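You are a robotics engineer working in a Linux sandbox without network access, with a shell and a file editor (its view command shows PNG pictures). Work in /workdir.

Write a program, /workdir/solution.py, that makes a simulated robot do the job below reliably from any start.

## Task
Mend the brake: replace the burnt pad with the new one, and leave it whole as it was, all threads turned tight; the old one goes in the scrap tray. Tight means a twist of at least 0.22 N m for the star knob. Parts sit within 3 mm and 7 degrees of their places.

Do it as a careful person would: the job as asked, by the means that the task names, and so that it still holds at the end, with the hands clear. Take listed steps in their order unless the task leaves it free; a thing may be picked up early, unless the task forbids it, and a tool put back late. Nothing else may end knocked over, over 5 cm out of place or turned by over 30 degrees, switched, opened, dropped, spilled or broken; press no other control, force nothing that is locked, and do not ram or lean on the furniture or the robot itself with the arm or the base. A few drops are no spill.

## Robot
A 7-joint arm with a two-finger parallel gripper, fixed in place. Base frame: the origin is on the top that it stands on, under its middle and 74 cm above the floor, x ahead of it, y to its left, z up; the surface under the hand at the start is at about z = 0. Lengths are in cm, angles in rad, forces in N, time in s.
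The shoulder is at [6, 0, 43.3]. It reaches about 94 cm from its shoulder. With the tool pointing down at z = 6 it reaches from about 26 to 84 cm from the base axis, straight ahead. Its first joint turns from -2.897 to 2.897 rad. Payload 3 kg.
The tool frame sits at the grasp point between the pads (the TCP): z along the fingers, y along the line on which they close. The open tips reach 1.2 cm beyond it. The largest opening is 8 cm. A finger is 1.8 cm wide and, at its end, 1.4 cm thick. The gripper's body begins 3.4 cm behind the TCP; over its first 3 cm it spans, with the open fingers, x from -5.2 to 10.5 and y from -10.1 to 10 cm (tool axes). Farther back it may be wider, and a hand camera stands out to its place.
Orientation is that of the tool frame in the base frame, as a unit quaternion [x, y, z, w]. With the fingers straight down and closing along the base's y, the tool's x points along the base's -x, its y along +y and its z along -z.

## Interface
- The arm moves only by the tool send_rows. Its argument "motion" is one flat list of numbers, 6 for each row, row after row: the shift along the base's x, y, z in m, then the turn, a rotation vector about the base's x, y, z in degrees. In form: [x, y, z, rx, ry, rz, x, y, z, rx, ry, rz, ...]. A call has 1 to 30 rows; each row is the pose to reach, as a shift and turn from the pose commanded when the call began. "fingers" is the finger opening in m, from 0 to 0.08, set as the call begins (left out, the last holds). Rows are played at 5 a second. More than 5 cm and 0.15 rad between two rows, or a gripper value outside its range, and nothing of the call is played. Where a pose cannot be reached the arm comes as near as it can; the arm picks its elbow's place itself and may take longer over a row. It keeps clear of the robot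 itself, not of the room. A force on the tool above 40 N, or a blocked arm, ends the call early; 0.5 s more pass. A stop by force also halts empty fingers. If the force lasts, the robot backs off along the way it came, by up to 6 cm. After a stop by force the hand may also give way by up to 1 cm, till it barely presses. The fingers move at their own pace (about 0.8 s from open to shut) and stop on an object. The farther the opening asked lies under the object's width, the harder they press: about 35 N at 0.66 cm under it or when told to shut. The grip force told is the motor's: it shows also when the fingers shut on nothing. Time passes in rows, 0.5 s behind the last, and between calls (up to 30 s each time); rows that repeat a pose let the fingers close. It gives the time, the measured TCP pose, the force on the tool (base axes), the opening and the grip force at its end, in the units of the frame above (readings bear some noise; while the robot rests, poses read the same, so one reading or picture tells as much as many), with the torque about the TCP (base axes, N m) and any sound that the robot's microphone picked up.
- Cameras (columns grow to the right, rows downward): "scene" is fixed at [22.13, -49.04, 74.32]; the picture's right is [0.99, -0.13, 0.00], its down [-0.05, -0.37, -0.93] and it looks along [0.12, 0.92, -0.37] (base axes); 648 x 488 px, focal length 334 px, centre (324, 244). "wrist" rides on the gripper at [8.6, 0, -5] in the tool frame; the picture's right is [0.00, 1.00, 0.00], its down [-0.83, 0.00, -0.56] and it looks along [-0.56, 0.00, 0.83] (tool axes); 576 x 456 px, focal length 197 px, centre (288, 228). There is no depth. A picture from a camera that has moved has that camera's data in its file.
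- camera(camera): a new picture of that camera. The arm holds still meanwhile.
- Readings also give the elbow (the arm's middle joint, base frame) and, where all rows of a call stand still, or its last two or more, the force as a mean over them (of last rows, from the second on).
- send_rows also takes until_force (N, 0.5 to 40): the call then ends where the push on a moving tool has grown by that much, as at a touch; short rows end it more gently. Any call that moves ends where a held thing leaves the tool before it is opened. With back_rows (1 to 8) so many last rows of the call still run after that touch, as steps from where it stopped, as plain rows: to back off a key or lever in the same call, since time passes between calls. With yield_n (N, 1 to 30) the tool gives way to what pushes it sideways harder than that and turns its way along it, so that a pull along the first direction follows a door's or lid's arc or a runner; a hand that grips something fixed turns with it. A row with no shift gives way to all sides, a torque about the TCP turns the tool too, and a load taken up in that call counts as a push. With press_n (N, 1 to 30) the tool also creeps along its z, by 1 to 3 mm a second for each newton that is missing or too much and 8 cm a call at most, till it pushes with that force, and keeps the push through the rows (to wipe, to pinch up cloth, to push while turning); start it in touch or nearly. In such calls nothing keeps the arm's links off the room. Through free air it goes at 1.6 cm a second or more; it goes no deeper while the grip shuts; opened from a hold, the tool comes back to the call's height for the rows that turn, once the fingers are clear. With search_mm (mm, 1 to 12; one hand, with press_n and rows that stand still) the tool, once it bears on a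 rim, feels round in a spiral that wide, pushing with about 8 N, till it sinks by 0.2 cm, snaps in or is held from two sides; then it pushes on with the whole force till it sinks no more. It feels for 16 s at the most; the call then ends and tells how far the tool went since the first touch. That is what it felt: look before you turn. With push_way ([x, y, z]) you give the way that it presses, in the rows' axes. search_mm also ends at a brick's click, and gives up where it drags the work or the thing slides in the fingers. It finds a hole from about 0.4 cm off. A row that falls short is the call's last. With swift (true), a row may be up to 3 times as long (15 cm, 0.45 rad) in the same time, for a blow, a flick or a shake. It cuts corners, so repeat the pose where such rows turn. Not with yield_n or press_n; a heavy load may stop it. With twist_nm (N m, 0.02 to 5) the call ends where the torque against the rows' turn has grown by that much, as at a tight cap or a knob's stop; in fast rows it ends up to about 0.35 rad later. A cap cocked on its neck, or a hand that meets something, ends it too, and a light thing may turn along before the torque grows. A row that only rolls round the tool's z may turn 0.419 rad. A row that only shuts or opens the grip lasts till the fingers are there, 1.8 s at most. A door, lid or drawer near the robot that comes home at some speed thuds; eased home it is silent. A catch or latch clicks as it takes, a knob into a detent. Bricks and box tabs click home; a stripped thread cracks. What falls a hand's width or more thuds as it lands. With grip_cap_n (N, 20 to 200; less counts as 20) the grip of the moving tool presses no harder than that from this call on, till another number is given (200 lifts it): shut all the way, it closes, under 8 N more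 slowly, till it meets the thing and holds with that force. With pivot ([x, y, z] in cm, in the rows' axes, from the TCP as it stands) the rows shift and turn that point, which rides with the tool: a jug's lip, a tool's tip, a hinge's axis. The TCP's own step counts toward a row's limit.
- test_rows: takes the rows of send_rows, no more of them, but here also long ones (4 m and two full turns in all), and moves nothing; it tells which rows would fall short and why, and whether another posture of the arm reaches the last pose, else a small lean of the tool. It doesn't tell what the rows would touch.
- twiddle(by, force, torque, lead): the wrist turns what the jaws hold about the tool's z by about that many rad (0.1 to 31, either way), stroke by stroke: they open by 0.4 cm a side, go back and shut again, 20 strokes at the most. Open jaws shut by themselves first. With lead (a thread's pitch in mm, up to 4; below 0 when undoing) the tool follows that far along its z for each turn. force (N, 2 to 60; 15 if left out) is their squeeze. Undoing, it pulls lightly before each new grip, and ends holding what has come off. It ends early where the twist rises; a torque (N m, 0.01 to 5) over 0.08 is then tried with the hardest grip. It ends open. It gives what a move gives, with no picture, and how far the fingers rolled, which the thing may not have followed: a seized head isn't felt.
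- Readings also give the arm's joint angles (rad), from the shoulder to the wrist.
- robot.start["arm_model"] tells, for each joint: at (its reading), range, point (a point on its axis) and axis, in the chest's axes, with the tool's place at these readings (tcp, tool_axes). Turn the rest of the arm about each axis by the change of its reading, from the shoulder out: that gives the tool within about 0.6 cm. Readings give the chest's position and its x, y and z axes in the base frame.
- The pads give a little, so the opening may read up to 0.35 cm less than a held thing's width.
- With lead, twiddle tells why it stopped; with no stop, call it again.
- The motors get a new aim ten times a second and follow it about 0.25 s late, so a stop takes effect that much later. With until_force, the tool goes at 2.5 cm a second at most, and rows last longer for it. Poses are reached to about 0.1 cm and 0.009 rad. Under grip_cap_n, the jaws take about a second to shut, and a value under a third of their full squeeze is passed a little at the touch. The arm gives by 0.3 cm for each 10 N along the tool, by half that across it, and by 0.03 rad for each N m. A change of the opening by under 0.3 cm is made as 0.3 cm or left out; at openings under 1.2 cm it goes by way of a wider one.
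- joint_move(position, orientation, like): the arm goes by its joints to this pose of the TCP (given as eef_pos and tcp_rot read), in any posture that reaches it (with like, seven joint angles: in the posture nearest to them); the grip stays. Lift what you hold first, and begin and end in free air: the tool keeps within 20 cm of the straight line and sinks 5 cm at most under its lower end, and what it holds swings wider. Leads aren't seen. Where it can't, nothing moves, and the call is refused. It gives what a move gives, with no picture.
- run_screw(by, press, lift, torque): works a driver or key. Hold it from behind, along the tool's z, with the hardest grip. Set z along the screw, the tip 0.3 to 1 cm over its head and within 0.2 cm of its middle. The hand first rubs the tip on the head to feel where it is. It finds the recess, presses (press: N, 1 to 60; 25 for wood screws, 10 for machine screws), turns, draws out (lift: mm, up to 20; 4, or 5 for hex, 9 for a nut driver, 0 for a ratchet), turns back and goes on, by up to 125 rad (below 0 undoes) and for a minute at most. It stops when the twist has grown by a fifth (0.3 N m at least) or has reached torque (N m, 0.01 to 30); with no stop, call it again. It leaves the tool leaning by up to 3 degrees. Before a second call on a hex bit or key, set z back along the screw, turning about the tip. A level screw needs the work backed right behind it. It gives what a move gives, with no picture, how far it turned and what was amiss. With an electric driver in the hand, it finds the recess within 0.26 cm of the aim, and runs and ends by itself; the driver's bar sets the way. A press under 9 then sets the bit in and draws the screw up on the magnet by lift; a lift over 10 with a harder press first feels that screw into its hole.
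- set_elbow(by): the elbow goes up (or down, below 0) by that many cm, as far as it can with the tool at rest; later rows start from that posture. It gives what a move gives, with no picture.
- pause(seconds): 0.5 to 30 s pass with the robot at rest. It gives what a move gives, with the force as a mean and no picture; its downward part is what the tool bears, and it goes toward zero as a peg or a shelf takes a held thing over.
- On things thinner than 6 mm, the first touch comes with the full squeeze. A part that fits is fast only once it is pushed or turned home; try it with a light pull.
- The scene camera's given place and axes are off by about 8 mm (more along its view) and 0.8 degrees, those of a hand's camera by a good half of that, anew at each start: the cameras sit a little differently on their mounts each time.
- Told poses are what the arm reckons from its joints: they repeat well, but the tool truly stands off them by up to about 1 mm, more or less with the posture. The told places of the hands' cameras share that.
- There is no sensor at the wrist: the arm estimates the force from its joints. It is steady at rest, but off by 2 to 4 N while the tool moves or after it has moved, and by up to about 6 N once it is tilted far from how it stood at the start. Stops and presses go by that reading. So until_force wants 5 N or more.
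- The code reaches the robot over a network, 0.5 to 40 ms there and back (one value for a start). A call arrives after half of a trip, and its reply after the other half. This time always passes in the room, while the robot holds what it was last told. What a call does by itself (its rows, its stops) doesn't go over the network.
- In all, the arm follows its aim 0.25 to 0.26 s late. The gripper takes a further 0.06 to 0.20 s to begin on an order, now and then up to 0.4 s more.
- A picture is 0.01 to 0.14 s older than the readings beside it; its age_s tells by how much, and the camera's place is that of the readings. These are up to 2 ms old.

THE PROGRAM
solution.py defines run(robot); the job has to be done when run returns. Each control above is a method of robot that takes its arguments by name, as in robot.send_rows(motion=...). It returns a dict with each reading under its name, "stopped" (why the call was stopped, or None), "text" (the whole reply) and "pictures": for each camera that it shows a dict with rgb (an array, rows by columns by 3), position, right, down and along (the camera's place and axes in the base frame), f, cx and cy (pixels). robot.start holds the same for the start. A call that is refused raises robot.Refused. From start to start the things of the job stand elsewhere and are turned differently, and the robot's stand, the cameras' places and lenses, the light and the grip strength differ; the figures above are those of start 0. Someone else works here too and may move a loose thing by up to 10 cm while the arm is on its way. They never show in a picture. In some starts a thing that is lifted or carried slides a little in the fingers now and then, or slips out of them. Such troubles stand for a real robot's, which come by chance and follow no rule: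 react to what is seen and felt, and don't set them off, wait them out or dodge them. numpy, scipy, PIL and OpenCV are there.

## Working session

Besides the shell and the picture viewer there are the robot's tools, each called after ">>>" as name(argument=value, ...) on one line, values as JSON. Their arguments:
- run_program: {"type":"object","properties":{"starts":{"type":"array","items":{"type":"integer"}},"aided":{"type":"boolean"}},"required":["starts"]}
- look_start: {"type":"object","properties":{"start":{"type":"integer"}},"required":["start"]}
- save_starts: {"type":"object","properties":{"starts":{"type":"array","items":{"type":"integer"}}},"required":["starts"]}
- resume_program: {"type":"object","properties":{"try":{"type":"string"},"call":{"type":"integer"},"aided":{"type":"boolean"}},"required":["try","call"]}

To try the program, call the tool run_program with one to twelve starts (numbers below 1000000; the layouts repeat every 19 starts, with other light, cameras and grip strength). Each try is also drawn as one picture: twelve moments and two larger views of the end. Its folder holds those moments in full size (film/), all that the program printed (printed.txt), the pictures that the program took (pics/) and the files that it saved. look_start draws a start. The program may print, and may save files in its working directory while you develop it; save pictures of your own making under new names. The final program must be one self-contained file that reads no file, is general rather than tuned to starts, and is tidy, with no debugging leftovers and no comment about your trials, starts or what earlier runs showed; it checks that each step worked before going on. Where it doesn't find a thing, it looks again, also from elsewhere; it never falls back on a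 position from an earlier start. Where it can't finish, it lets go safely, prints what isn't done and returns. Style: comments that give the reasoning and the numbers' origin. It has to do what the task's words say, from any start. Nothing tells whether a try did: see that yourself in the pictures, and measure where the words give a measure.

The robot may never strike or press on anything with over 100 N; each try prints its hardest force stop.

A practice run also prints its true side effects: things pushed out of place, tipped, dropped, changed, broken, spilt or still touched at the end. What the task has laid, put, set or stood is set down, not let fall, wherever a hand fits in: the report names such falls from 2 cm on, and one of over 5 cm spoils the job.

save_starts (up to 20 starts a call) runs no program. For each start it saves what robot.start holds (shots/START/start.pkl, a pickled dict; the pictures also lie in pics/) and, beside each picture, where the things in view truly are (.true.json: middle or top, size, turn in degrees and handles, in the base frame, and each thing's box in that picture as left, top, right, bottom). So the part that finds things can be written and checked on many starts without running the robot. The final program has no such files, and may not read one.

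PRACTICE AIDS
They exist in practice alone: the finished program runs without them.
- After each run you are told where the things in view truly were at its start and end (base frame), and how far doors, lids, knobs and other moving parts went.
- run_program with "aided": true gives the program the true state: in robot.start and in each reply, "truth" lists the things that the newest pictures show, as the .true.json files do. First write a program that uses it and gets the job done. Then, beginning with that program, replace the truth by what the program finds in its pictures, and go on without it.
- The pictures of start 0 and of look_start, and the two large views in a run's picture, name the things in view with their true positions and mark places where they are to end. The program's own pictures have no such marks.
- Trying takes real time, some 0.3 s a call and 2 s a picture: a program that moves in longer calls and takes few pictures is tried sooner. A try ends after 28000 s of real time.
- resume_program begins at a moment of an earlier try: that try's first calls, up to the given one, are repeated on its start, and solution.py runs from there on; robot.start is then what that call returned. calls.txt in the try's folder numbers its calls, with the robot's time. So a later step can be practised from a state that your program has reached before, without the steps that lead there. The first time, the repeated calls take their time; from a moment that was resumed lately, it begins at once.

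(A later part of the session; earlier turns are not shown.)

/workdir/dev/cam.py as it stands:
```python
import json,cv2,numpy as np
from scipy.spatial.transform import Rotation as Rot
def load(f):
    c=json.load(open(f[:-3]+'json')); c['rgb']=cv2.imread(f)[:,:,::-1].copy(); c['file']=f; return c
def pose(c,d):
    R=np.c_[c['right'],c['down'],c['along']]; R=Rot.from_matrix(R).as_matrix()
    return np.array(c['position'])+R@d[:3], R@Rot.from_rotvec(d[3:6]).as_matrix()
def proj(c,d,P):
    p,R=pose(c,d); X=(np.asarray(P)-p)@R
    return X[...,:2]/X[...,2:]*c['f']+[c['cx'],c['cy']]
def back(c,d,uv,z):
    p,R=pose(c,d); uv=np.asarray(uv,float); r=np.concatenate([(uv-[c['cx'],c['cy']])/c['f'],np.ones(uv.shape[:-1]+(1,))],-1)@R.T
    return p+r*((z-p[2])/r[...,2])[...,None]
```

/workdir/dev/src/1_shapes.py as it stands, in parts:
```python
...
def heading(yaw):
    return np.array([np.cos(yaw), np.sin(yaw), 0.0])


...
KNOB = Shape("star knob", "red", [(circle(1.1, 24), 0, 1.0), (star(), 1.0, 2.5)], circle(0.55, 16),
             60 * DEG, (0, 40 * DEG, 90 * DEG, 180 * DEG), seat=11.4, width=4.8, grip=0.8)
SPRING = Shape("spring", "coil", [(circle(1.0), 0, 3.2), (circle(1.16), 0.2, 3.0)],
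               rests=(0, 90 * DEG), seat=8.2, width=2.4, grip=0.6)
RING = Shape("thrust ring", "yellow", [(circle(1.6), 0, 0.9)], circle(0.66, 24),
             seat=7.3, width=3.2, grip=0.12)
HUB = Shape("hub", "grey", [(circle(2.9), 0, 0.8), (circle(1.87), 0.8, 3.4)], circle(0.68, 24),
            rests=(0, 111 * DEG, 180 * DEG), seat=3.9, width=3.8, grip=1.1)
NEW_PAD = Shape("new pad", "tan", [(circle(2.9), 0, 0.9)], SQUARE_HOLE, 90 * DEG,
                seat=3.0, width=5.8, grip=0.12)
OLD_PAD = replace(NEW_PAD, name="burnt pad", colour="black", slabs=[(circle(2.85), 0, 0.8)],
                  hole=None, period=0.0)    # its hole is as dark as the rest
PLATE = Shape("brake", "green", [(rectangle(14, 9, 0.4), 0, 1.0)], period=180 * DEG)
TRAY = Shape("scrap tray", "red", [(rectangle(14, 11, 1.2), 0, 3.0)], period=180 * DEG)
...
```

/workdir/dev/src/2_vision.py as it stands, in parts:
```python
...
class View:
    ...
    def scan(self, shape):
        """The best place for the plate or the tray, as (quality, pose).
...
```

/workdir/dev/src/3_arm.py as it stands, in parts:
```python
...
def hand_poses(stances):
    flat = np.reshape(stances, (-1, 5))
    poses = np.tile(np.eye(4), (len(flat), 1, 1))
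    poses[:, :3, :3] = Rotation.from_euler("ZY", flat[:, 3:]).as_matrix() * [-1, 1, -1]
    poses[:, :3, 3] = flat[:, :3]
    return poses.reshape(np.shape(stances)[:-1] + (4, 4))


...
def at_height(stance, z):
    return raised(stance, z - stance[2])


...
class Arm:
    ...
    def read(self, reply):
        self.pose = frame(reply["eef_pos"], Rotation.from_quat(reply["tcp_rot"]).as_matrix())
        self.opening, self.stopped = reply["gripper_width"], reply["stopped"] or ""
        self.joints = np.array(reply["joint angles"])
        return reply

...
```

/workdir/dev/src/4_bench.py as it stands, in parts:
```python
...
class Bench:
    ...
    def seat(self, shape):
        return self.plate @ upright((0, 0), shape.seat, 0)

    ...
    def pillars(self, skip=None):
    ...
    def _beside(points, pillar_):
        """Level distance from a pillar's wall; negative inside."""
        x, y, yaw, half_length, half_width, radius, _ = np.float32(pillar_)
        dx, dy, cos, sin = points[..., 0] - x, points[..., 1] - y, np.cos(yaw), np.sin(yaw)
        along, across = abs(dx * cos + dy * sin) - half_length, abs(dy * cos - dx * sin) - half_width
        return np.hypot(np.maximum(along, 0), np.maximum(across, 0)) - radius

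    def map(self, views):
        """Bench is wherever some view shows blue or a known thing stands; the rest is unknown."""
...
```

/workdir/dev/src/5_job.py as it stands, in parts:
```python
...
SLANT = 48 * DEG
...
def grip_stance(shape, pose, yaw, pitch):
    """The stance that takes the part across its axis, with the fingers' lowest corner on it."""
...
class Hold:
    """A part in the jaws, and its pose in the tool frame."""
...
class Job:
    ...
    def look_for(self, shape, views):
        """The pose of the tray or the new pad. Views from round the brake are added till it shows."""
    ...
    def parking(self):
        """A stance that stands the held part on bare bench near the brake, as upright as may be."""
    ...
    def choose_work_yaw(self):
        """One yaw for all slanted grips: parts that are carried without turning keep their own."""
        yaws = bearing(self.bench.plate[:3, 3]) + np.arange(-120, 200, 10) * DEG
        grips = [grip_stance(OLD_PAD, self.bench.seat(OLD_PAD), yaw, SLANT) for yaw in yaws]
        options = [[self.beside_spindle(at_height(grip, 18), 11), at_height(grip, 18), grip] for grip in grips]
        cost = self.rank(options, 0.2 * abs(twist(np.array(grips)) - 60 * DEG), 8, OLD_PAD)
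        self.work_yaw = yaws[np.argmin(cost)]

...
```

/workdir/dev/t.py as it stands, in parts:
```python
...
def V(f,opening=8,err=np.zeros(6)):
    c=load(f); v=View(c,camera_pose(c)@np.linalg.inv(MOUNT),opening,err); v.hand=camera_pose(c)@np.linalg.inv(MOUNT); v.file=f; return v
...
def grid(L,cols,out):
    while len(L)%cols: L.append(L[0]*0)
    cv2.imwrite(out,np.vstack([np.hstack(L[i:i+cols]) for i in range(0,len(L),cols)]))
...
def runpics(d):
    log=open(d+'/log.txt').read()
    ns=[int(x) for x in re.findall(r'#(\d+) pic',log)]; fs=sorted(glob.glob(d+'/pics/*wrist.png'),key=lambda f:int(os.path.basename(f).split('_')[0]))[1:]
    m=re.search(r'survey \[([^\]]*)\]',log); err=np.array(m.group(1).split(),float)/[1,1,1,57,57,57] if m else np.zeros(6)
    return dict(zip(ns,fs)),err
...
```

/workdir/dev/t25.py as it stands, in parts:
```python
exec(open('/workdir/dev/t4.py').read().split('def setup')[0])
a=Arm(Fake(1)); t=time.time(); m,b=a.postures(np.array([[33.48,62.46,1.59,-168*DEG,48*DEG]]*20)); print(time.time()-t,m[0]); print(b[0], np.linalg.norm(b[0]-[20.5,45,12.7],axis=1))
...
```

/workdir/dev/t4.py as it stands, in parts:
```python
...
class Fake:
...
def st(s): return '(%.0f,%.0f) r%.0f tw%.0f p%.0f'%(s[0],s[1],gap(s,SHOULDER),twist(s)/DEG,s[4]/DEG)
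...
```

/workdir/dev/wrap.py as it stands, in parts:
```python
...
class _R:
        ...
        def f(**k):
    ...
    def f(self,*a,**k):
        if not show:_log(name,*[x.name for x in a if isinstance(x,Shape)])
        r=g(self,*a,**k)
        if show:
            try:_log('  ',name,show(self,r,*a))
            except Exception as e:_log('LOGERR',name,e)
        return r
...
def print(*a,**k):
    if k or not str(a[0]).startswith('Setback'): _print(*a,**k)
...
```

```bash
cd /workdir; cat dev/t.py dev/t4.py dev/ed.py dev/build.sh dev/lg.sh; ls dev; grep -h '^   survey' runs/04*/log.txt runs/03[78]*/log.txt | cut -c1-220 | awk '{print}' | head -60
```

```text
import sys,glob,json,pickle,time,os
sys.path.insert(0,'/workdir/dev')
exec(''.join(open(f).read() for f in sorted(glob.glob('/workdir/dev/src/*.py'))))
from cam import load
np.set_printoptions(precision=2,suppress=True,linewidth=160)
_s=pickle.load(open('/workdir/shots/0/start.pkl','rb'))
MOUNT=np.linalg.inv(frame(_s['eef_pos'],Rotation.from_quat(_s['tcp_rot']).as_matrix()))@camera_pose(_s['pictures']['wrist'])
def V(f,opening=8,err=np.zeros(6)):
    c=load(f); v=View(c,camera_pose(c)@np.linalg.inv(MOUNT),opening,err); v.hand=camera_pose(c)@np.linalg.inv(MOUNT); v.file=f; return v
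def truth(s):
    T={}
    for n in ('wrist','scene'):
        for t in json.load(open(f'/workdir/shots/{s}/pics/000_{n}.true.json'))['things']:
            if 'centre' in t:T[t['name']]=t
    return T
def draw(v,items,scale=2,crop=None):
    im=v.rgb[:,:,::-1].astype('u1').copy(); im=(255*(im/255.)**0.7).astype('u1')
    e=cv2.morphologyEx(np.uint8(v.clear),cv2.MORPH_GRADIENT,np.ones((2,2)))>0; im[e]=(255,0,255)
    im=cv2.resize(im,None,fx=scale,fy=scale,interpolation=cv2.INTER_CUBIC)
    for sh,po in items:
        P,n=v._outline(sh,po)
        for u in v.project(apply(po,P)): cv2.circle(im,tuple(np.int32(((u+.5)*scale-.5)*16)),14,(0,255,0),-1,shift=4)
    if crop: im=im[int(crop[1]*scale):int(crop[3]*scale),int(crop[0]*scale):int(crop[2]*scale)]
    return np.ascontiguousarray(im)
def grid(L,cols,out):
    while len(L)%cols: L.append(L[0]*0)
    cv2.imwrite(out,np.vstack([np.hstack(L[i:i+cols]) for i in range(0,len(L),cols)]))
import re
def runpics(d):
    log=open(d+'/log.txt').read()
    ns=[int(x) for x in re.findall(r'#(\d+) pic',log)]; fs=sorted(glob.glob(d+'/pics/*wrist.png'),key=lambda f:int(os.path.basename(f).split('_')[0]))[1:]
    m=re.search(r'survey \[([^\]]*)\]',log); err=np.array(m.group(1).split(),float)/[1,1,1,57,57,57] if m else np.zeros(6)
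    return dict(zip(ns,fs)),err
SH={s.name:s for s in (KNOB,SPRING,RING,HUB,OLD_PAD,NEW_PAD,PLATE,TRAY)}
def fits(d,by=None,shape=None):
    P,_=runpics(d)
    for f in pickle.load(open(d+'/fits.pkl','rb')):
        if (by is None or f['by'] in by) and (shape is None or f['shape'] in shape):
            f['V']=lambda f=f:[V(P[n],o,e) for n,o,e in f['views']]; f['sh']=SH[f['shape']]; f['n']=f['views'][-1][0]; yield f
def crop(v,sh,po,half=50,scale=5,mask=False):
    c=v.project(apply(po,sh.middle)); c=np.int32(np.clip(c,half,[576-half,456-half]))
    box=(c[0]-half,c[1]-half,c[0]+half,c[1]+half); a=draw(v,[(sh,po)],scale,box)
    if not mask: return a
    r=v.rgb; v.rgb=np.dstack([v.colours[sh.colour]*200.]*3); b=draw(v,[(sh,po)],scale,box); v.rgb=r; return np.vstack([a,b])
exec(open('/workdir/dev/t.py').read())
class Fake:
    def __init__(s,n): s.start=pickle.load(open(f'/workdir/shots/{n}/start.pkl','rb'))
    def test_rows(s,**k): return {}
def st(s): return '(%.0f,%.0f) r%.0f tw%.0f p%.0f'%(s[0],s[1],gap(s,SHOULDER),twist(s)/DEG,s[4]/DEG)
def setup(s):
    d=glob.glob(f'runs/01[89]_start{s}')[0]
    views=[V(f,8,np.load(f'/tmp/cal{s}.npy')) for f in sorted(glob.glob(d+'/pics/*wrist.png'))[2:]]
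    j=Job(Fake(s)); j.bench.plate=max((v.scan(PLATE) for v in views[2:3]+views[4:]+views[:1]),key=lambda f:f[0])[1]
    j.find_tray(views); j.bench.map(views)
    j.bench.loose[NEW_PAD]=j.sightings(NEW_PAD,views,j.bench.plate[:3,3])[0][1]; j.bench.map(views)
    j.choose_work_yaw(); return j
if __name__=='__main__':
  L=[]
  for s in range(19):
    t0=time.time(); j=setup(s); out=[]
    rk=j.rank; C=[0]
    def rank(*a,**k): C[0]=rk(*a,**k); return C[0]
    j.rank=rank; j.choose_work_yaw()
    out.append('W tw%.0f c%.1f'%(twist(np.r_[j.bench.plate[:3,3],j.work_yaw,0])/DEG,C[0].min()))
    im=np.dstack([np.uint8(np.clip(j.bench.room*5+60,0,255))*(j.bench.room>0)]*3).copy()
    for sh in (KNOB,SPRING,RING,HUB,OLD_PAD):
        g=grip_stance(sh,j.bench.seat(sh),j.work_yaw,0 if sh is KNOB else SLANT)
        j.hold=Hold(sh,np.linalg.inv(hand_poses(g))@j.bench.seat(sh)); j.bench.stack.remove(sh); j.arm.pose=hand_poses(at_height(g,18)); j.arm.opening=sh.width
        p=j.parking(); j.bench.loose[sh]=hand_poses(p)@j.hold.pose; out.append(st(p)+' c%.1f'%C[0].min()); j.hold=None
        cv2.line(im,tuple(np.int32(p[:2]+130)),tuple(np.int32(p[:2]+130+8*heading(p[3])[:2])),(255,0,0),1)
    o,dl=j.grip_options(NEW_PAD,[SLANT]); c=rk(o,dl,7.8,NEW_PAD); out.append('\n     pad '+st(o[c.argmin()][1])+' c%.1f'%c.min())
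    for pitch in (-20,-10,0,10,20,30):
        h=Hold(OLD_PAD,np.linalg.inv(hand_poses(grip_stance(OLD_PAD,np.eye(4),0,pitch*DEG)))); o=j.tray_options([h]); c=rk(o,0.,6.5,hold=h)
        out.append('p%d tw%.0f c%.1f'%(pitch,twist(o[c.argmin()][1])/DEG,min(c.min(),99)))
    print(s,' | '.join(out),'%.0fs'%(time.time()-t0),flush=True)
    x,y=np.meshgrid(*[np.arange(-130,131.)]*2)
    for p in j.bench.pillars(): im[j.bench._beside(np.dstack([x,y]),p)<.3]=(0,0,255)
    im=cv2.resize(im[::-1][30:210,105:245],None,fx=2.5,fy=2.5,interpolation=cv2.INTER_NEAREST); cv2.putText(im,str(s),(5,20),0,.7,(0,255,255),2); L.append(im)
  grid(L,5,'/tmp/m.png')
S='/workdir/dev/src/1_shapes.py'; Vi='/workdir/dev/src/2_vision.py'; A='/workdir/dev/src/3_arm.py'; B='/workdir/dev/src/4_bench.py'; J='/workdir/dev/src/5_job.py'; W='/workdir/dev/wrap.py'
def sub(f,a,b):
    s=open(f).read(); assert s.count(a)==1,(f,a,s.count(a)); open(f,'w').write(s.replace(a,b))
def block(f,a,b,new):
    s=open(f).read(); i=s.index(a); j=s.index(b,i+1); open(f,'w').write(s[:i]+new+s[j:])
#!/bin/bash
cd /workdir; cat dev/src/*.py > solution.py
[ "$1" = clean ] || cat dev/wrap.py >> solution.py
python3 -c "import ast;ast.parse(open('solution.py').read())" && wc -l solution.py
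#!/bin/bash
# short log
grep -v ' pic$' $1/log.txt | grep -v -e refit_plate -e ' pause ' -e set_elbow | awk '!/send_rows/ || /stopped/' | sed 's/stopped in row/r/; s/the force on the tool changed by as much as was.*/TOUCH/; s/; the commanded pose.*//' | cut -c1-${2:-150}
build.sh
cam.py
col.py
d7.npy
e1.py
e10.py
e11.py
e2.py
e3.py
e4.py
e5.py
e6.py
e7.py
e8.py
e9.py
ed.py
kin.py
lg.sh
lib0.py
mont.py
ortho.py
slips.py
src
t.py
t1.py
t2.py
t20.py
t21.py
t22.py
t23.py
t24.py
t25.py
t26.py
t3.py
t4.py
t5.py
t6.py
t7.py
wrap.py
x1.py
x2.py
   survey [ 0.02  0.28  0.54  0.27 -0.29  0.23] plate [20.44 45.11 -0.  ] y90.0 t0.0 tray [25.07 18.1   0.  ] y89.4 t0.0 ['[33.81 62.58  0.  ] y-65.8 t0.0']
   survey [ 0.09  0.14  0.25  0.65 -0.45  0.22] plate [20.56 50.03  0.  ] y89.9 t0.0 tray [25.13 23.03  0.  ] y89.8 t0.0 ['[18.95 65.78  0.  ] y18.3 t0.0']
   survey [ 0.25  0.37 -0.16 -0.52  0.12 -0.34] plate [10.44 49.97  0.  ] y90.1 t0.0 tray [15.01 22.77  0.  ] y89.5 t0.0 ['[27.99 44.35  0.  ] y26.4 t0.0']
   survey [ 0.39  0.02 -1.1   0.09  0.4  -0.16] plate [ 44.94 -10.47  -0.  ] y-0.2 t0.0 tray [ 17.69 -15.1    0.  ] y-0.0 t0.0 ['[67.07 -4.54  0.  ] y-68.5 t0.0']
   survey [ 0.02 -0.05  0.86  0.02  0.15  0.17] plate [10.39 49.95  0.  ] y90.2 t0.0 tray [15.04 22.89  0.  ] y91.2 t0.0 ['[29.95 48.44  0.  ] y16.0 t0.0']
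   survey [-0.53  0.2   0.16  0.55  0.09 -0.42] plate [ 55.06 -20.51   0.  ] y0.2 t0.0 tray [ 28.03 -25.2    0.  ] y0.2 t0.0 ['[54.21 -9.86  0.  ] y-43.3 t0.0']
   survey [ 0.12  0.66  0.02 -0.03  0.38  0.65] plate [54.91 15.49  0.  ] y-0.1 t0.0 tray [81.74 20.1   0.  ] y0.6 t0.0 ['[30.29 18.63  0.  ] y-51.0 t0.0']
   survey [0.73 0.45 0.58 0.03 0.2  0.13] plate [10.51 54.95  0.  ] y89.8 t0.0 tray [14.99 27.96  0.  ] y89.0 t0.0 ['[23.64 52.2   0.  ] y-39.1 t0.0']
   survey [-0.17  0.08  0.59 -0.15  0.07 -0.  ] plate [39.12 24.28  0.  ] y44.9 t0.0 tray [23.27  1.76 -0.  ] y42.4 t0.0 ['[68.7  32.96  0.  ] y-50.2 t0.0']
   survey [ 0.37 -0.12  0.27 -0.39 -0.36 -0.14] plate [15.49 55.08  0.  ] y89.9 t0.0 tray [20.1  28.08  0.  ] y89.6 t0.0 ['[27.38 73.25  0.  ] y14.2 t0.0']
   survey [-0.16 -0.2   0.04 -0.22  0.35  0.12] plate [15.41 54.95  0.  ] y89.9 t0.0 tray [20.   27.99  0.  ] y90.1 t0.0 ['[28.41 62.57  0.  ] y-20.7 t0.0']
   survey [ 0.06  0.34  1.21  0.02 -0.38  0.09] plate [10.45 54.89  0.  ] y90.1 t0.0 tray [15.16 27.75  0.  ] y89.3 t0.0 ['[23.6  52.12  0.  ] y16.5 t0.0']
   survey [-0.02 -0.31 -0.15  0.   -0.43 -0.15] plate [ 31.56 -39.3    0.  ] y135.0 t0.0 tray [  9.18 -23.44  -0.  ] y135.2 t0.0 ['[ 27.09 -46.03   0.  ] y-19.8 t0.0']
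   survey [ 0.15  0.32 -0.22 -0.49  0.12  0.06] plate [20.43 49.9   0.  ] y89.9 t0.0 tray [25.08 22.83  0.  ] y89.9 t0.0 ['[18.46 71.55  0.  ] y28.3 t0.0']
   survey [ 0.27 -0.05  0.05  0.04 -0.48  0.  ] plate [15.28 54.99  0.  ] y90.1 t0.0 tray [20.   27.82  0.  ] y90.4 t0.0 ['[27.1  73.38  0.  ] y-1.8 t0.0']
   survey [-0.4   0.44  0.51  0.01 -0.28  0.34] plate [10.48 49.99  0.  ] y89.8 t0.0 tray [14.98 22.73  0.  ] y89.8 t0.0 ['[30.01 48.4   0.  ] y30.7 t0.0']
   survey [ 0.29  0.15 -0.21 -0.63  0.03 -0.6 ] plate [15.4  55.24  0.  ] y90.2 t0.0 tray [20.08 28.22  0.  ] y89.8 t0.0 ['[19.18 68.64  0.  ] y-5.6 t0.0']
   survey [ 0.47 -0.13  0.25  0.04  0.2   0.13] plate [39.21 24.48  0.  ] y45.0 t0.0 tray [23.4   2.03  0.  ] y44.5 t0.0 ['[68.94 33.17  0.  ] y43.1 t0.0']
   survey [ 0.12 -0.15  0.02 -0.37 -0.31  0.25] plate [10.23 49.96  0.  ] y89.9 t0.0 tray [14.67 22.59  0.  ] y89.5 t0.0 ['[27.77 44.05  0.  ] y14.2 t0.0']
   survey [ 0.07 -0.21 -0.5   0.36 -0.14 -0.01] plate [20.42 54.94  0.  ] y90.1 t0.0 tray [25.11 27.81  0.  ] y90.2 t0.0 ['[23.91 73.64  0.  ] y8.1 t0.0']
   survey [-0.69  0.02 -0.67  0.39 -0.2   0.43] plate [15.43 55.01  0.  ] y90.0 t0.0 tray [20.09 27.99  0.  ] y90.2 t0.0 ['[27.4  73.33  0.  ] y-48.5 t0.0']
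   survey [ 0.15  0.32 -0.3   0.    0.34  0.  ] plate [15.32 55.09  0.  ] y89.9 t0.0 tray [19.94 28.05  0.  ] y90.3 t0.0 ['[28.32 62.68  0.  ] y-8.2 t0.0']
   survey [ 0.3  -0.09  0.18 -0.31  0.68  0.21] plate [15.52 55.13  0.  ] y90.2 t0.0 tray [20.25 28.1   0.  ] y90.6 t0.0 ['[19.23 68.5   0.  ] y4.8 t0.0']
   survey [ 0.2   0.31 -0.21 -0.07 -0.17 -0.18] plate [20.49 45.04 -0.  ] y90.0 t0.0 tray [25.27 17.89  0.  ] y90.7 t0.0 ['[33.82 62.28  0.  ] y-6.9 t0.0']
   survey [-0.59  0.05 -0.21 -0.51 -0.48 -0.46] plate [20.51 50.15  0.  ] y89.9 t0.0 tray [25.14 23.05  0.  ] y89.1 t0.0 ['[18.9  65.89  0.  ] y13.3 t0.0']
   survey [-0.01 -0.03  0.29  0.07 -0.33 -0.15] plate [10.49 49.9   0.  ] y89.9 t0.0 tray [15.12 22.57  0.  ] y89.7 t0.0 ['[28.04 44.19  0.  ] y15.3 t0.0']
   survey [ 0.55  0.08 -0.92 -0.09  0.04 -0.49] plate [20.52 54.97  0.  ] y90.1 t0.0 tray [25.23 27.92  0.  ] y89.9 t0.0 ['[24.06 73.73  0.  ] y2.1 t0.0']
   survey [ 0.21 -0.08  0.4  -0.41  0.18  0.82] plate [20.43 50.12  0.  ] y89.9 t0.0 tray [24.93 23.02  0.  ] y88.8 t0.0 ['[23.01 65.39  0.  ] y22.7 t0.0']
   survey [-0.45  0.18 -0.51 -0.29  0.04 -0.03] plate [20.39 55.03  0.  ] y89.8 t0.0 tray [24.98 27.98  0.  ] y89.9 t0.0 ['[15.58 68.34  0.  ] y21.0 t0.0']
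   survey [ 0.46  0.66 -0.12 -0.25  0.15  0.11] plate [20.3  55.01  0.  ] y90.0 t0.0 tray [24.97 27.97  0.  ] y89.1 t0.0 ['[ 3.81 70.3   0.  ] y-22.2 t0.0']
   survey [ 0.47 -0.01 -0.43  0.1  -0.08 -0.07] plate [20.44 50.17  0.  ] y90.1 t0.0 tray [25.15 23.14  0.  ] y89.6 t0.0 ['[18.42 71.95  0.  ] y28.3 t0.0']
   survey [-0.08  0.08  0.96 -0.11 -0.23 -0.3 ] plate [ 44.99 -10.34   0.  ] y0.1 t0.0 tray [ 17.84 -14.88   0.  ] y-0.3 t0.0 ['[66.92 -4.27  0.  ] y-20.0 t0.0']
   survey [-0.06  0.08 -0.29 -0.04 -0.09 -0.34] plate [ 54.94 -20.47   0.  ] y0.0 t0.0 tray [ 27.92 -25.11   0.  ] y-0.2 t0.0 ['[54.13 -9.84  0.  ] y-35.5 t0.0']
   survey [ 0.19 -0.28 -0.55 -0.23  0.1  -0.65] plate [39.17 24.37  0.  ] y45.0 t0.0 tray [23.26  1.96  0.  ] y44.9 t0.0 ['[68.99 33.13  0.  ] y-48.4 t0.0']
   survey [-0.02 -0.31  0.43 -0.48  0.13  0.01] plate [15.4  54.92  0.  ] y90.0 t0.0 tray [20.01 27.83  0.  ] y89.9 t0.0 ['[27.25 73.13  0.  ] y13.6 t0.0']
   survey [-0.09  0.16  0.3  -0.02 -0.02  0.26] plate [15.33 55.12  0.  ] y89.9 t0.0 tray [20.05 28.05  0.  ] y90.1 t0.0 ['[28.36 62.7   0.  ] y-15.7 t0.0']
   survey [ 0.01  0.3   0.55  0.29 -0.29  0.23] plate [20.44 45.12  0.  ] y90.0 t0.0 tray [25.13 18.11  0.  ] y89.4 t0.0 ['[33.76 62.53  0.  ] y-32.5 t0.0']
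   survey [ 0.07  0.14  0.33  0.66 -0.45  0.17] plate [20.55 50.03  0.  ] y90.1 t0.0 tray [25.2  23.05  0.  ] y90.0 t0.0 ['[18.98 65.9   0.  ] y9.6 t0.0']
   survey [ 0.25  0.38 -0.18 -0.51  0.13 -0.35] plate [10.42 49.97 -0.  ] y90.2 t0.0 tray [15.03 22.87  0.  ] y90.8 t0.0 ['[27.88 44.31  0.  ] y16.3 t0.0']
   survey [ 0.13 -0.02  0.91 -0.53  0.01 -0.04] plate [20.38 55.17  0.  ] y90.0 t0.0 tray [25.09 28.22  0.  ] y89.6 t0.0 ['[23.88 73.99  0.  ] y-49.3 t0.0']
   survey [-0.17 -0.22  0.44  0.05 -0.78 -0.01] plate [20.43 50.05  0.  ] y89.7 t0.0 tray [25.   22.97  0.  ] y89.5 t0.0 ['[22.92 65.04  0.  ] y-32.3 t0.0']
   survey [-0.48 -0.17 -0.64 -0.25  0.22  0.31] plate [ 31.49 -39.18   0.  ] y134.7 t0.0 tray [  9.08 -23.32   0.  ] y134.5 t0.0 ['[ 27.01 -45.89   0.  ] y-1.1 t0.0']
   survey [-0.51 -0.01  0.37 -0.19  0.03 -0.02] plate [46.28 24.39  0.  ] y45.0 t0.0 tray [30.37  2.05  0.  ] y44.4 t0.0 ['[49.46 45.43  0.  ] y-23.0 t0.0']
   survey [ 0.04  0.33  0.28 -0.08 -0.38  0.46] plate [20.5  54.97  0.  ] y89.8 t0.0 tray [25.04 28.06 -0.  ] y89.8 t0.0 ['[15.61 68.33  0.  ] y-21.5 t0.0']
   survey [ 0.19  0.01  0.67 -0.37 -0.21 -0.22] plate [20.4  55.15  0.  ] y89.9 t0.0 tray [25.03 28.13  0.  ] y89.7 t0.0 ['[ 3.82 70.34  0.  ] y-2.7 t0.0']
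   survey [-0.41  0.02  0.66 -0.25  0.43  0.3 ] plate [20.44 49.95  0.  ] y90.1 t0.0 tray [25.03 22.9   0.  ] y89.1 t0.0 ['[18.44 71.68  0.  ] y-45.2 t0.0']
```

```bash
cd /workdir; cat > dev/t30.py <<'E'
exec(open('/workdir/dev/t4.py').read().split("if __name__")[0])
def setup2(d):
    s=int(d.split('start')[1])
    P,err=runpics(d); log=open(d+'/log.txt').read(); head=log[:log.index('   survey [')]
    ns=[int(x) for x in re.findall(r'#(\d+) pic',head)]
    k=[int(x) for x in re.findall(r'choose[^\n]*\n(?:[^\n]*\n)*?   #(\d+) pic',head)]
    views=[V(P[n],8,err) for n in k]
    j=Job(Fake(s%19)); j.overviews=lambda *a:iter(())
    j.bench.plate=max((v.scan(PLATE) for v in views),key=lambda f:f[0])[1]
    j.bench.tray=j.look_for(TRAY,views); j.bench.loose[NEW_PAD]=j.look_for(NEW_PAD,views); j.bench.map(views); j.choose_work_yaw()
    return j,views
D={}
for d in sorted(glob.glob('runs/03[78]_*')+glob.glob('runs/040_*')): D[int(d.split('start')[1])%19]=d
def one(s):
    j,views=setup2(D[s]); out=[]
    rk=j.rank; C=[0]
    def rank(*a,**k): C[0]=rk(*a,**k); return C[0]
    j.rank=rank
    im=np.dstack([np.uint8(np.clip(j.bench.room*4+60,0,255))*(j.bench.room>0)]*3).copy()
    if hasattr(j.bench,'inland'):
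        for lv in (0.5,20,30): im[abs(j.bench.inland-lv)<0.5]=(0,200,0)
    for sh in (KNOB,SPRING,RING,HUB,OLD_PAD):
        g=grip_stance(sh,j.bench.seat(sh),j.work_yaw,0 if sh is KNOB else SLANT)
        j.hold=Hold(sh,np.linalg.inv(hand_poses(g))@j.bench.seat(sh)); j.bench.stack.remove(sh); j.arm.pose=hand_poses(at_height(g,18)); j.arm.opening=sh.width
        p=j.parking(); j.bench.loose[sh]=hand_poses(p)@j.hold.pose; out.append(st(p)+' c%.1f'%C[0].min()); j.hold=None
        cv2.line(im,tuple(np.int32(p[:2]+130)),tuple(np.int32(p[:2]+130+8*heading(p[3])[:2])),(255,0,0),1)
    x,y=np.meshgrid(*[np.arange(-130,131.)]*2)
    for p in j.bench.pillars(): im[j.bench._beside(np.dstack([x,y]),p)<.3]=(0,0,255)
    im=cv2.resize(im[::-1][20:220,85:255],None,fx=2,fy=2,interpolation=cv2.INTER_NEAREST); cv2.putText(im,str(s),(5,20),0,.7,(0,255,255),2)
    return im,' | '.join(out)
if __name__=='__main__':
    from multiprocessing import Pool
    R=Pool(4).map(one,range(19))
    for s,r in enumerate(R): print(s,r[1])
    grid([r[0] for r in R],5,'/tmp/m.png')
E
nproc; time OMP_NUM_THREADS=1 OPENBLAS_NUM_THREADS=1 python3 dev/t30.py
```

```text
2multiprocessing.pool.RemoteTraceback: 
"""
Traceback (most recent call last):
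  File "/workdir/dev/t30.py", line 25, in one
    p=j.parking(); j.bench.loose[sh]=hand_poses(p)@j.hold.pose; out.append(st(p)+' c%.1f'%C[0].min()); j.hold=None
  File "<string>", line 1232, in parking
  File "<string>", line 924, in choose
  File "<string>", line 635, in lift_elbow
AttributeError: 'Fake' object has no attribute 'set_elbow'
"""

The above exception was the direct cause of the following exception:

Traceback (most recent call last):
  File "/workdir/dev/t30.py", line 33, in <module>
    R=Pool(4).map(one,range(19))
AttributeError: 'Fake' object has no attribute 'set_elbow'

real	0m46.433s
user	1m26.716s
sys	0m0.972s
```

```bash
cd /workdir; sed -i 's/j.overviews=lambda \*a:iter(())/j.overviews=lambda *a:iter(()); j.arm.lift_elbow=lambda:None/; s/Pool(4)/Pool(2)/' dev/t30.py; time OMP_NUM_THREADS=1 OPENBLAS_NUM_THREADS=1 python3 dev/t30.py
```

```text
multiprocessing.pool.RemoteTraceback: 
"""
Traceback (most recent call last):
  File "/workdir/dev/t30.py", line 15, in one
    j,views=setup2(D[s]); out=[]
            ~~~~~~^^^^^^
  File "/workdir/dev/t30.py", line 4, in setup2
    P,err=runpics(d); log=open(d+'/log.txt').read(); head=log[:log.index('   survey [')]
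                                                               ~~~~~~~~~^^^^^^^^^^^^^^^
ValueError: substring not found
"""

The above exception was the direct cause of the following exception:

Traceback (most recent call last):
  File "/workdir/dev/t30.py", line 33, in <module>
    R=Pool(2).map(one,range(19))
ValueError: substring not found

real	1m4.854s
user	1m59.371s
sys	0m0.796s
```

```bash
cd /workdir; sed -i "s|glob.glob('runs/040_\*')): D\[int(d.split('start')\[1\])%19\]=d|glob.glob('runs/040_*')):\n    if '   survey [' in open(d+'/log.txt').read(): D[int(d.split('start')[1])%19]=d|" dev/t30.py; time OMP_NUM_THREADS=1 OPENBLAS_NUM_THREADS=1 python3 dev/t30.py
```

```text
multiprocessing.pool.RemoteTraceback: 
"""
Traceback (most recent call last):
  File "/workdir/dev/t30.py", line 16, in one
    j,views=setup2(D[s]); out=[]
                   ~^^^
KeyError: 16
"""

The above exception was the direct cause of the following exception:

Traceback (most recent call last):
  File "/workdir/dev/t30.py", line 34, in <module>
    R=Pool(2).map(one,range(19))
KeyError: 16

real	1m3.988s
user	1m57.045s
sys	0m0.752s
```

```bash
cd /workdir; sed -i "s|glob.glob('runs/040_\*'))|glob.glob('runs/040_*')+['runs/046_start54'])|" dev/t30.py; time OMP_NUM_THREADS=1 OPENBLAS_NUM_THREADS=1 python3 dev/t30.py
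```

```text
0 (1,54) r54 tw35 p0 c1.0 | (33,41) r49 tw74 p48 c1.4 | (3,40) r40 tw6 p48 c1.9 | (40,30) r45 tw88 p48 c1.9 | (2,66) r66 tw-83 p48 c3.2
1 (7,47) r47 tw43 p0 c0.9 | (40,33) r48 tw88 p48 c1.2 | (14,61) r61 tw80 p48 c1.9 | (47,22) r46 tw103 p48 c1.8 | (10,32) r32 tw49 p48 c2.8
2 (7,49) r49 tw44 p0 c0.9 | (40,38) r51 tw85 p48 c1.3 | (45,25) r46 tw101 p48 c1.8 | (10,37) r37 tw20 p48 c2.4 | (8,61) r61 tw-75 p48 c2.7
3 (-3,52) r53 tw35 p0 c0.9 | (40,38) r51 tw86 p48 c1.6 | (-0,37) r37 tw35 p48 c1.8 | (32,32) r41 tw85 p48 c2.1 | (0,67) r67 tw130 p48 c3.0
4 (7,51) r51 tw46 p0 c1.0 | (40,43) r55 tw83 p48 c1.3 | (44,34) r50 tw94 p48 c1.8 | (34,51) r58 tw74 p48 c2.0 | (10,38) r38 tw52 p48 c2.0
5 (7,52) r52 tw45 p0 c0.9 | (44,28) r47 tw97 p48 c1.7 | (35,37) r47 tw52 p48 c1.9 | (34,46) r54 tw75 p48 c2.1 | (8,35) r35 tw17 p48 c2.4
6 (43,-31) r48 tw43 p0 c0.9 | (42,-48) r61 tw56 p48 c1.7 | (-3,-40) r41 tw106 p48 c2.2 | (51,-40) r60 tw-76 p48 c2.5 | (29,-23) r32 tw48 p48 c2.6
7 (39,36) r49 tw43 p0 c0.9 | (48,-7) r43 tw101 p48 c1.8 | (55,35) r61 tw56 p48 c2.6 | (29,24) r34 tw15 p48 c2.7 | (48,4) r42 tw-64 p48 c3.0
8 (7,54) r54 tw46 p0 c0.9 | (44,33) r50 tw94 p48 c1.6 | (10,42) r42 tw51 p48 c1.9 | (41,40) r53 tw117 p48 c3.0 | (11,34) r34 tw54 p48 c3.8
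9 (7,51) r51 tw46 p0 c1.0 | (10,38) r38 tw52 p48 c1.8 | (45,30) r49 tw97 p48 c1.8 | (32,43) r50 tw46 p48 c3.0 | (1,58) r58 tw-50 p48 c4.1
10 (7,52) r52 tw45 p0 c0.9 | (45,25) r46 tw101 p48 c1.9 | (10,37) r37 tw50 p48 c2.3 | (6,64) r64 tw-76 p48 c2.9 | (32,38) r46 tw48 p48 c3.2
11 (56,3) r50 tw42 p0 c1.0 | (42,6) r37 tw-25 p48 c2.6 | (19,-33) r36 tw114 p48 c2.8 | (63,8) r58 tw-53 p48 c3.8 | (28,-41) r46 tw-103 p48 c4.0
12 (-3,52) r53 tw35 p0 c0.9 | (33,37) r46 tw81 p48 c1.4 | (-0,37) r37 tw35 p48 c1.8 | (37,27) r41 tw93 p48 c2.3 | (4,66) r66 tw103 p48 c2.7
13 (45,-34) r51 tw79 p0 c1.2 | (35,-45) r54 tw95 p48 c1.7 | (40,-12) r36 tw87 p48 c2.3 | (66,-8) r60 tw-75 p48 c2.6 | (26,-41) r46 tw-79 p48 c3.3
14 (58,2) r52 tw46 p0 c0.9 | (45,2) r39 tw15 p48 c2.1 | (70,2) r64 tw75 p48 c2.4 | (38,12) r35 tw57 p48 c3.0 | (56,29) r58 tw-43 p48 c2.9
15 (-3,54) r55 tw35 p0 c1.0 | (-0,42) r42 tw37 p48 c1.3 | (33,42) r50 tw78 p48 c1.3 | (37,32) r45 tw89 p48 c2.0 | (-2,66) r66 tw-82 p48 c3.3
16 (2,54) r54 tw46 p0 c0.9 | (35,43) r52 tw84 p48 c1.2 | (39,33) r47 tw95 p48 c1.7 | (5,42) r42 tw19 p48 c2.0 | (30,54) r59 tw-106 p48 c2.5
17 (39,41) r53 tw45 p0 c1.1 | (54,33) r58 tw61 p48 c1.1 | (55,20) r53 tw74 p48 c1.6 | (48,10) r44 tw83 p48 c1.4 | (47,-6) r42 tw105 p48 c2.0
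18 (2,54) r54 tw35 p0 c0.9 | (33,41) r49 tw74 p48 c1.2 | (3,40) r40 tw6 p48 c1.9 | (44,35) r51 tw87 p48 c1.8 | (31,48) r54 tw67 p48 c3.0
real	1m9.414s
user	2m9.532s
sys	0m0.722s
```

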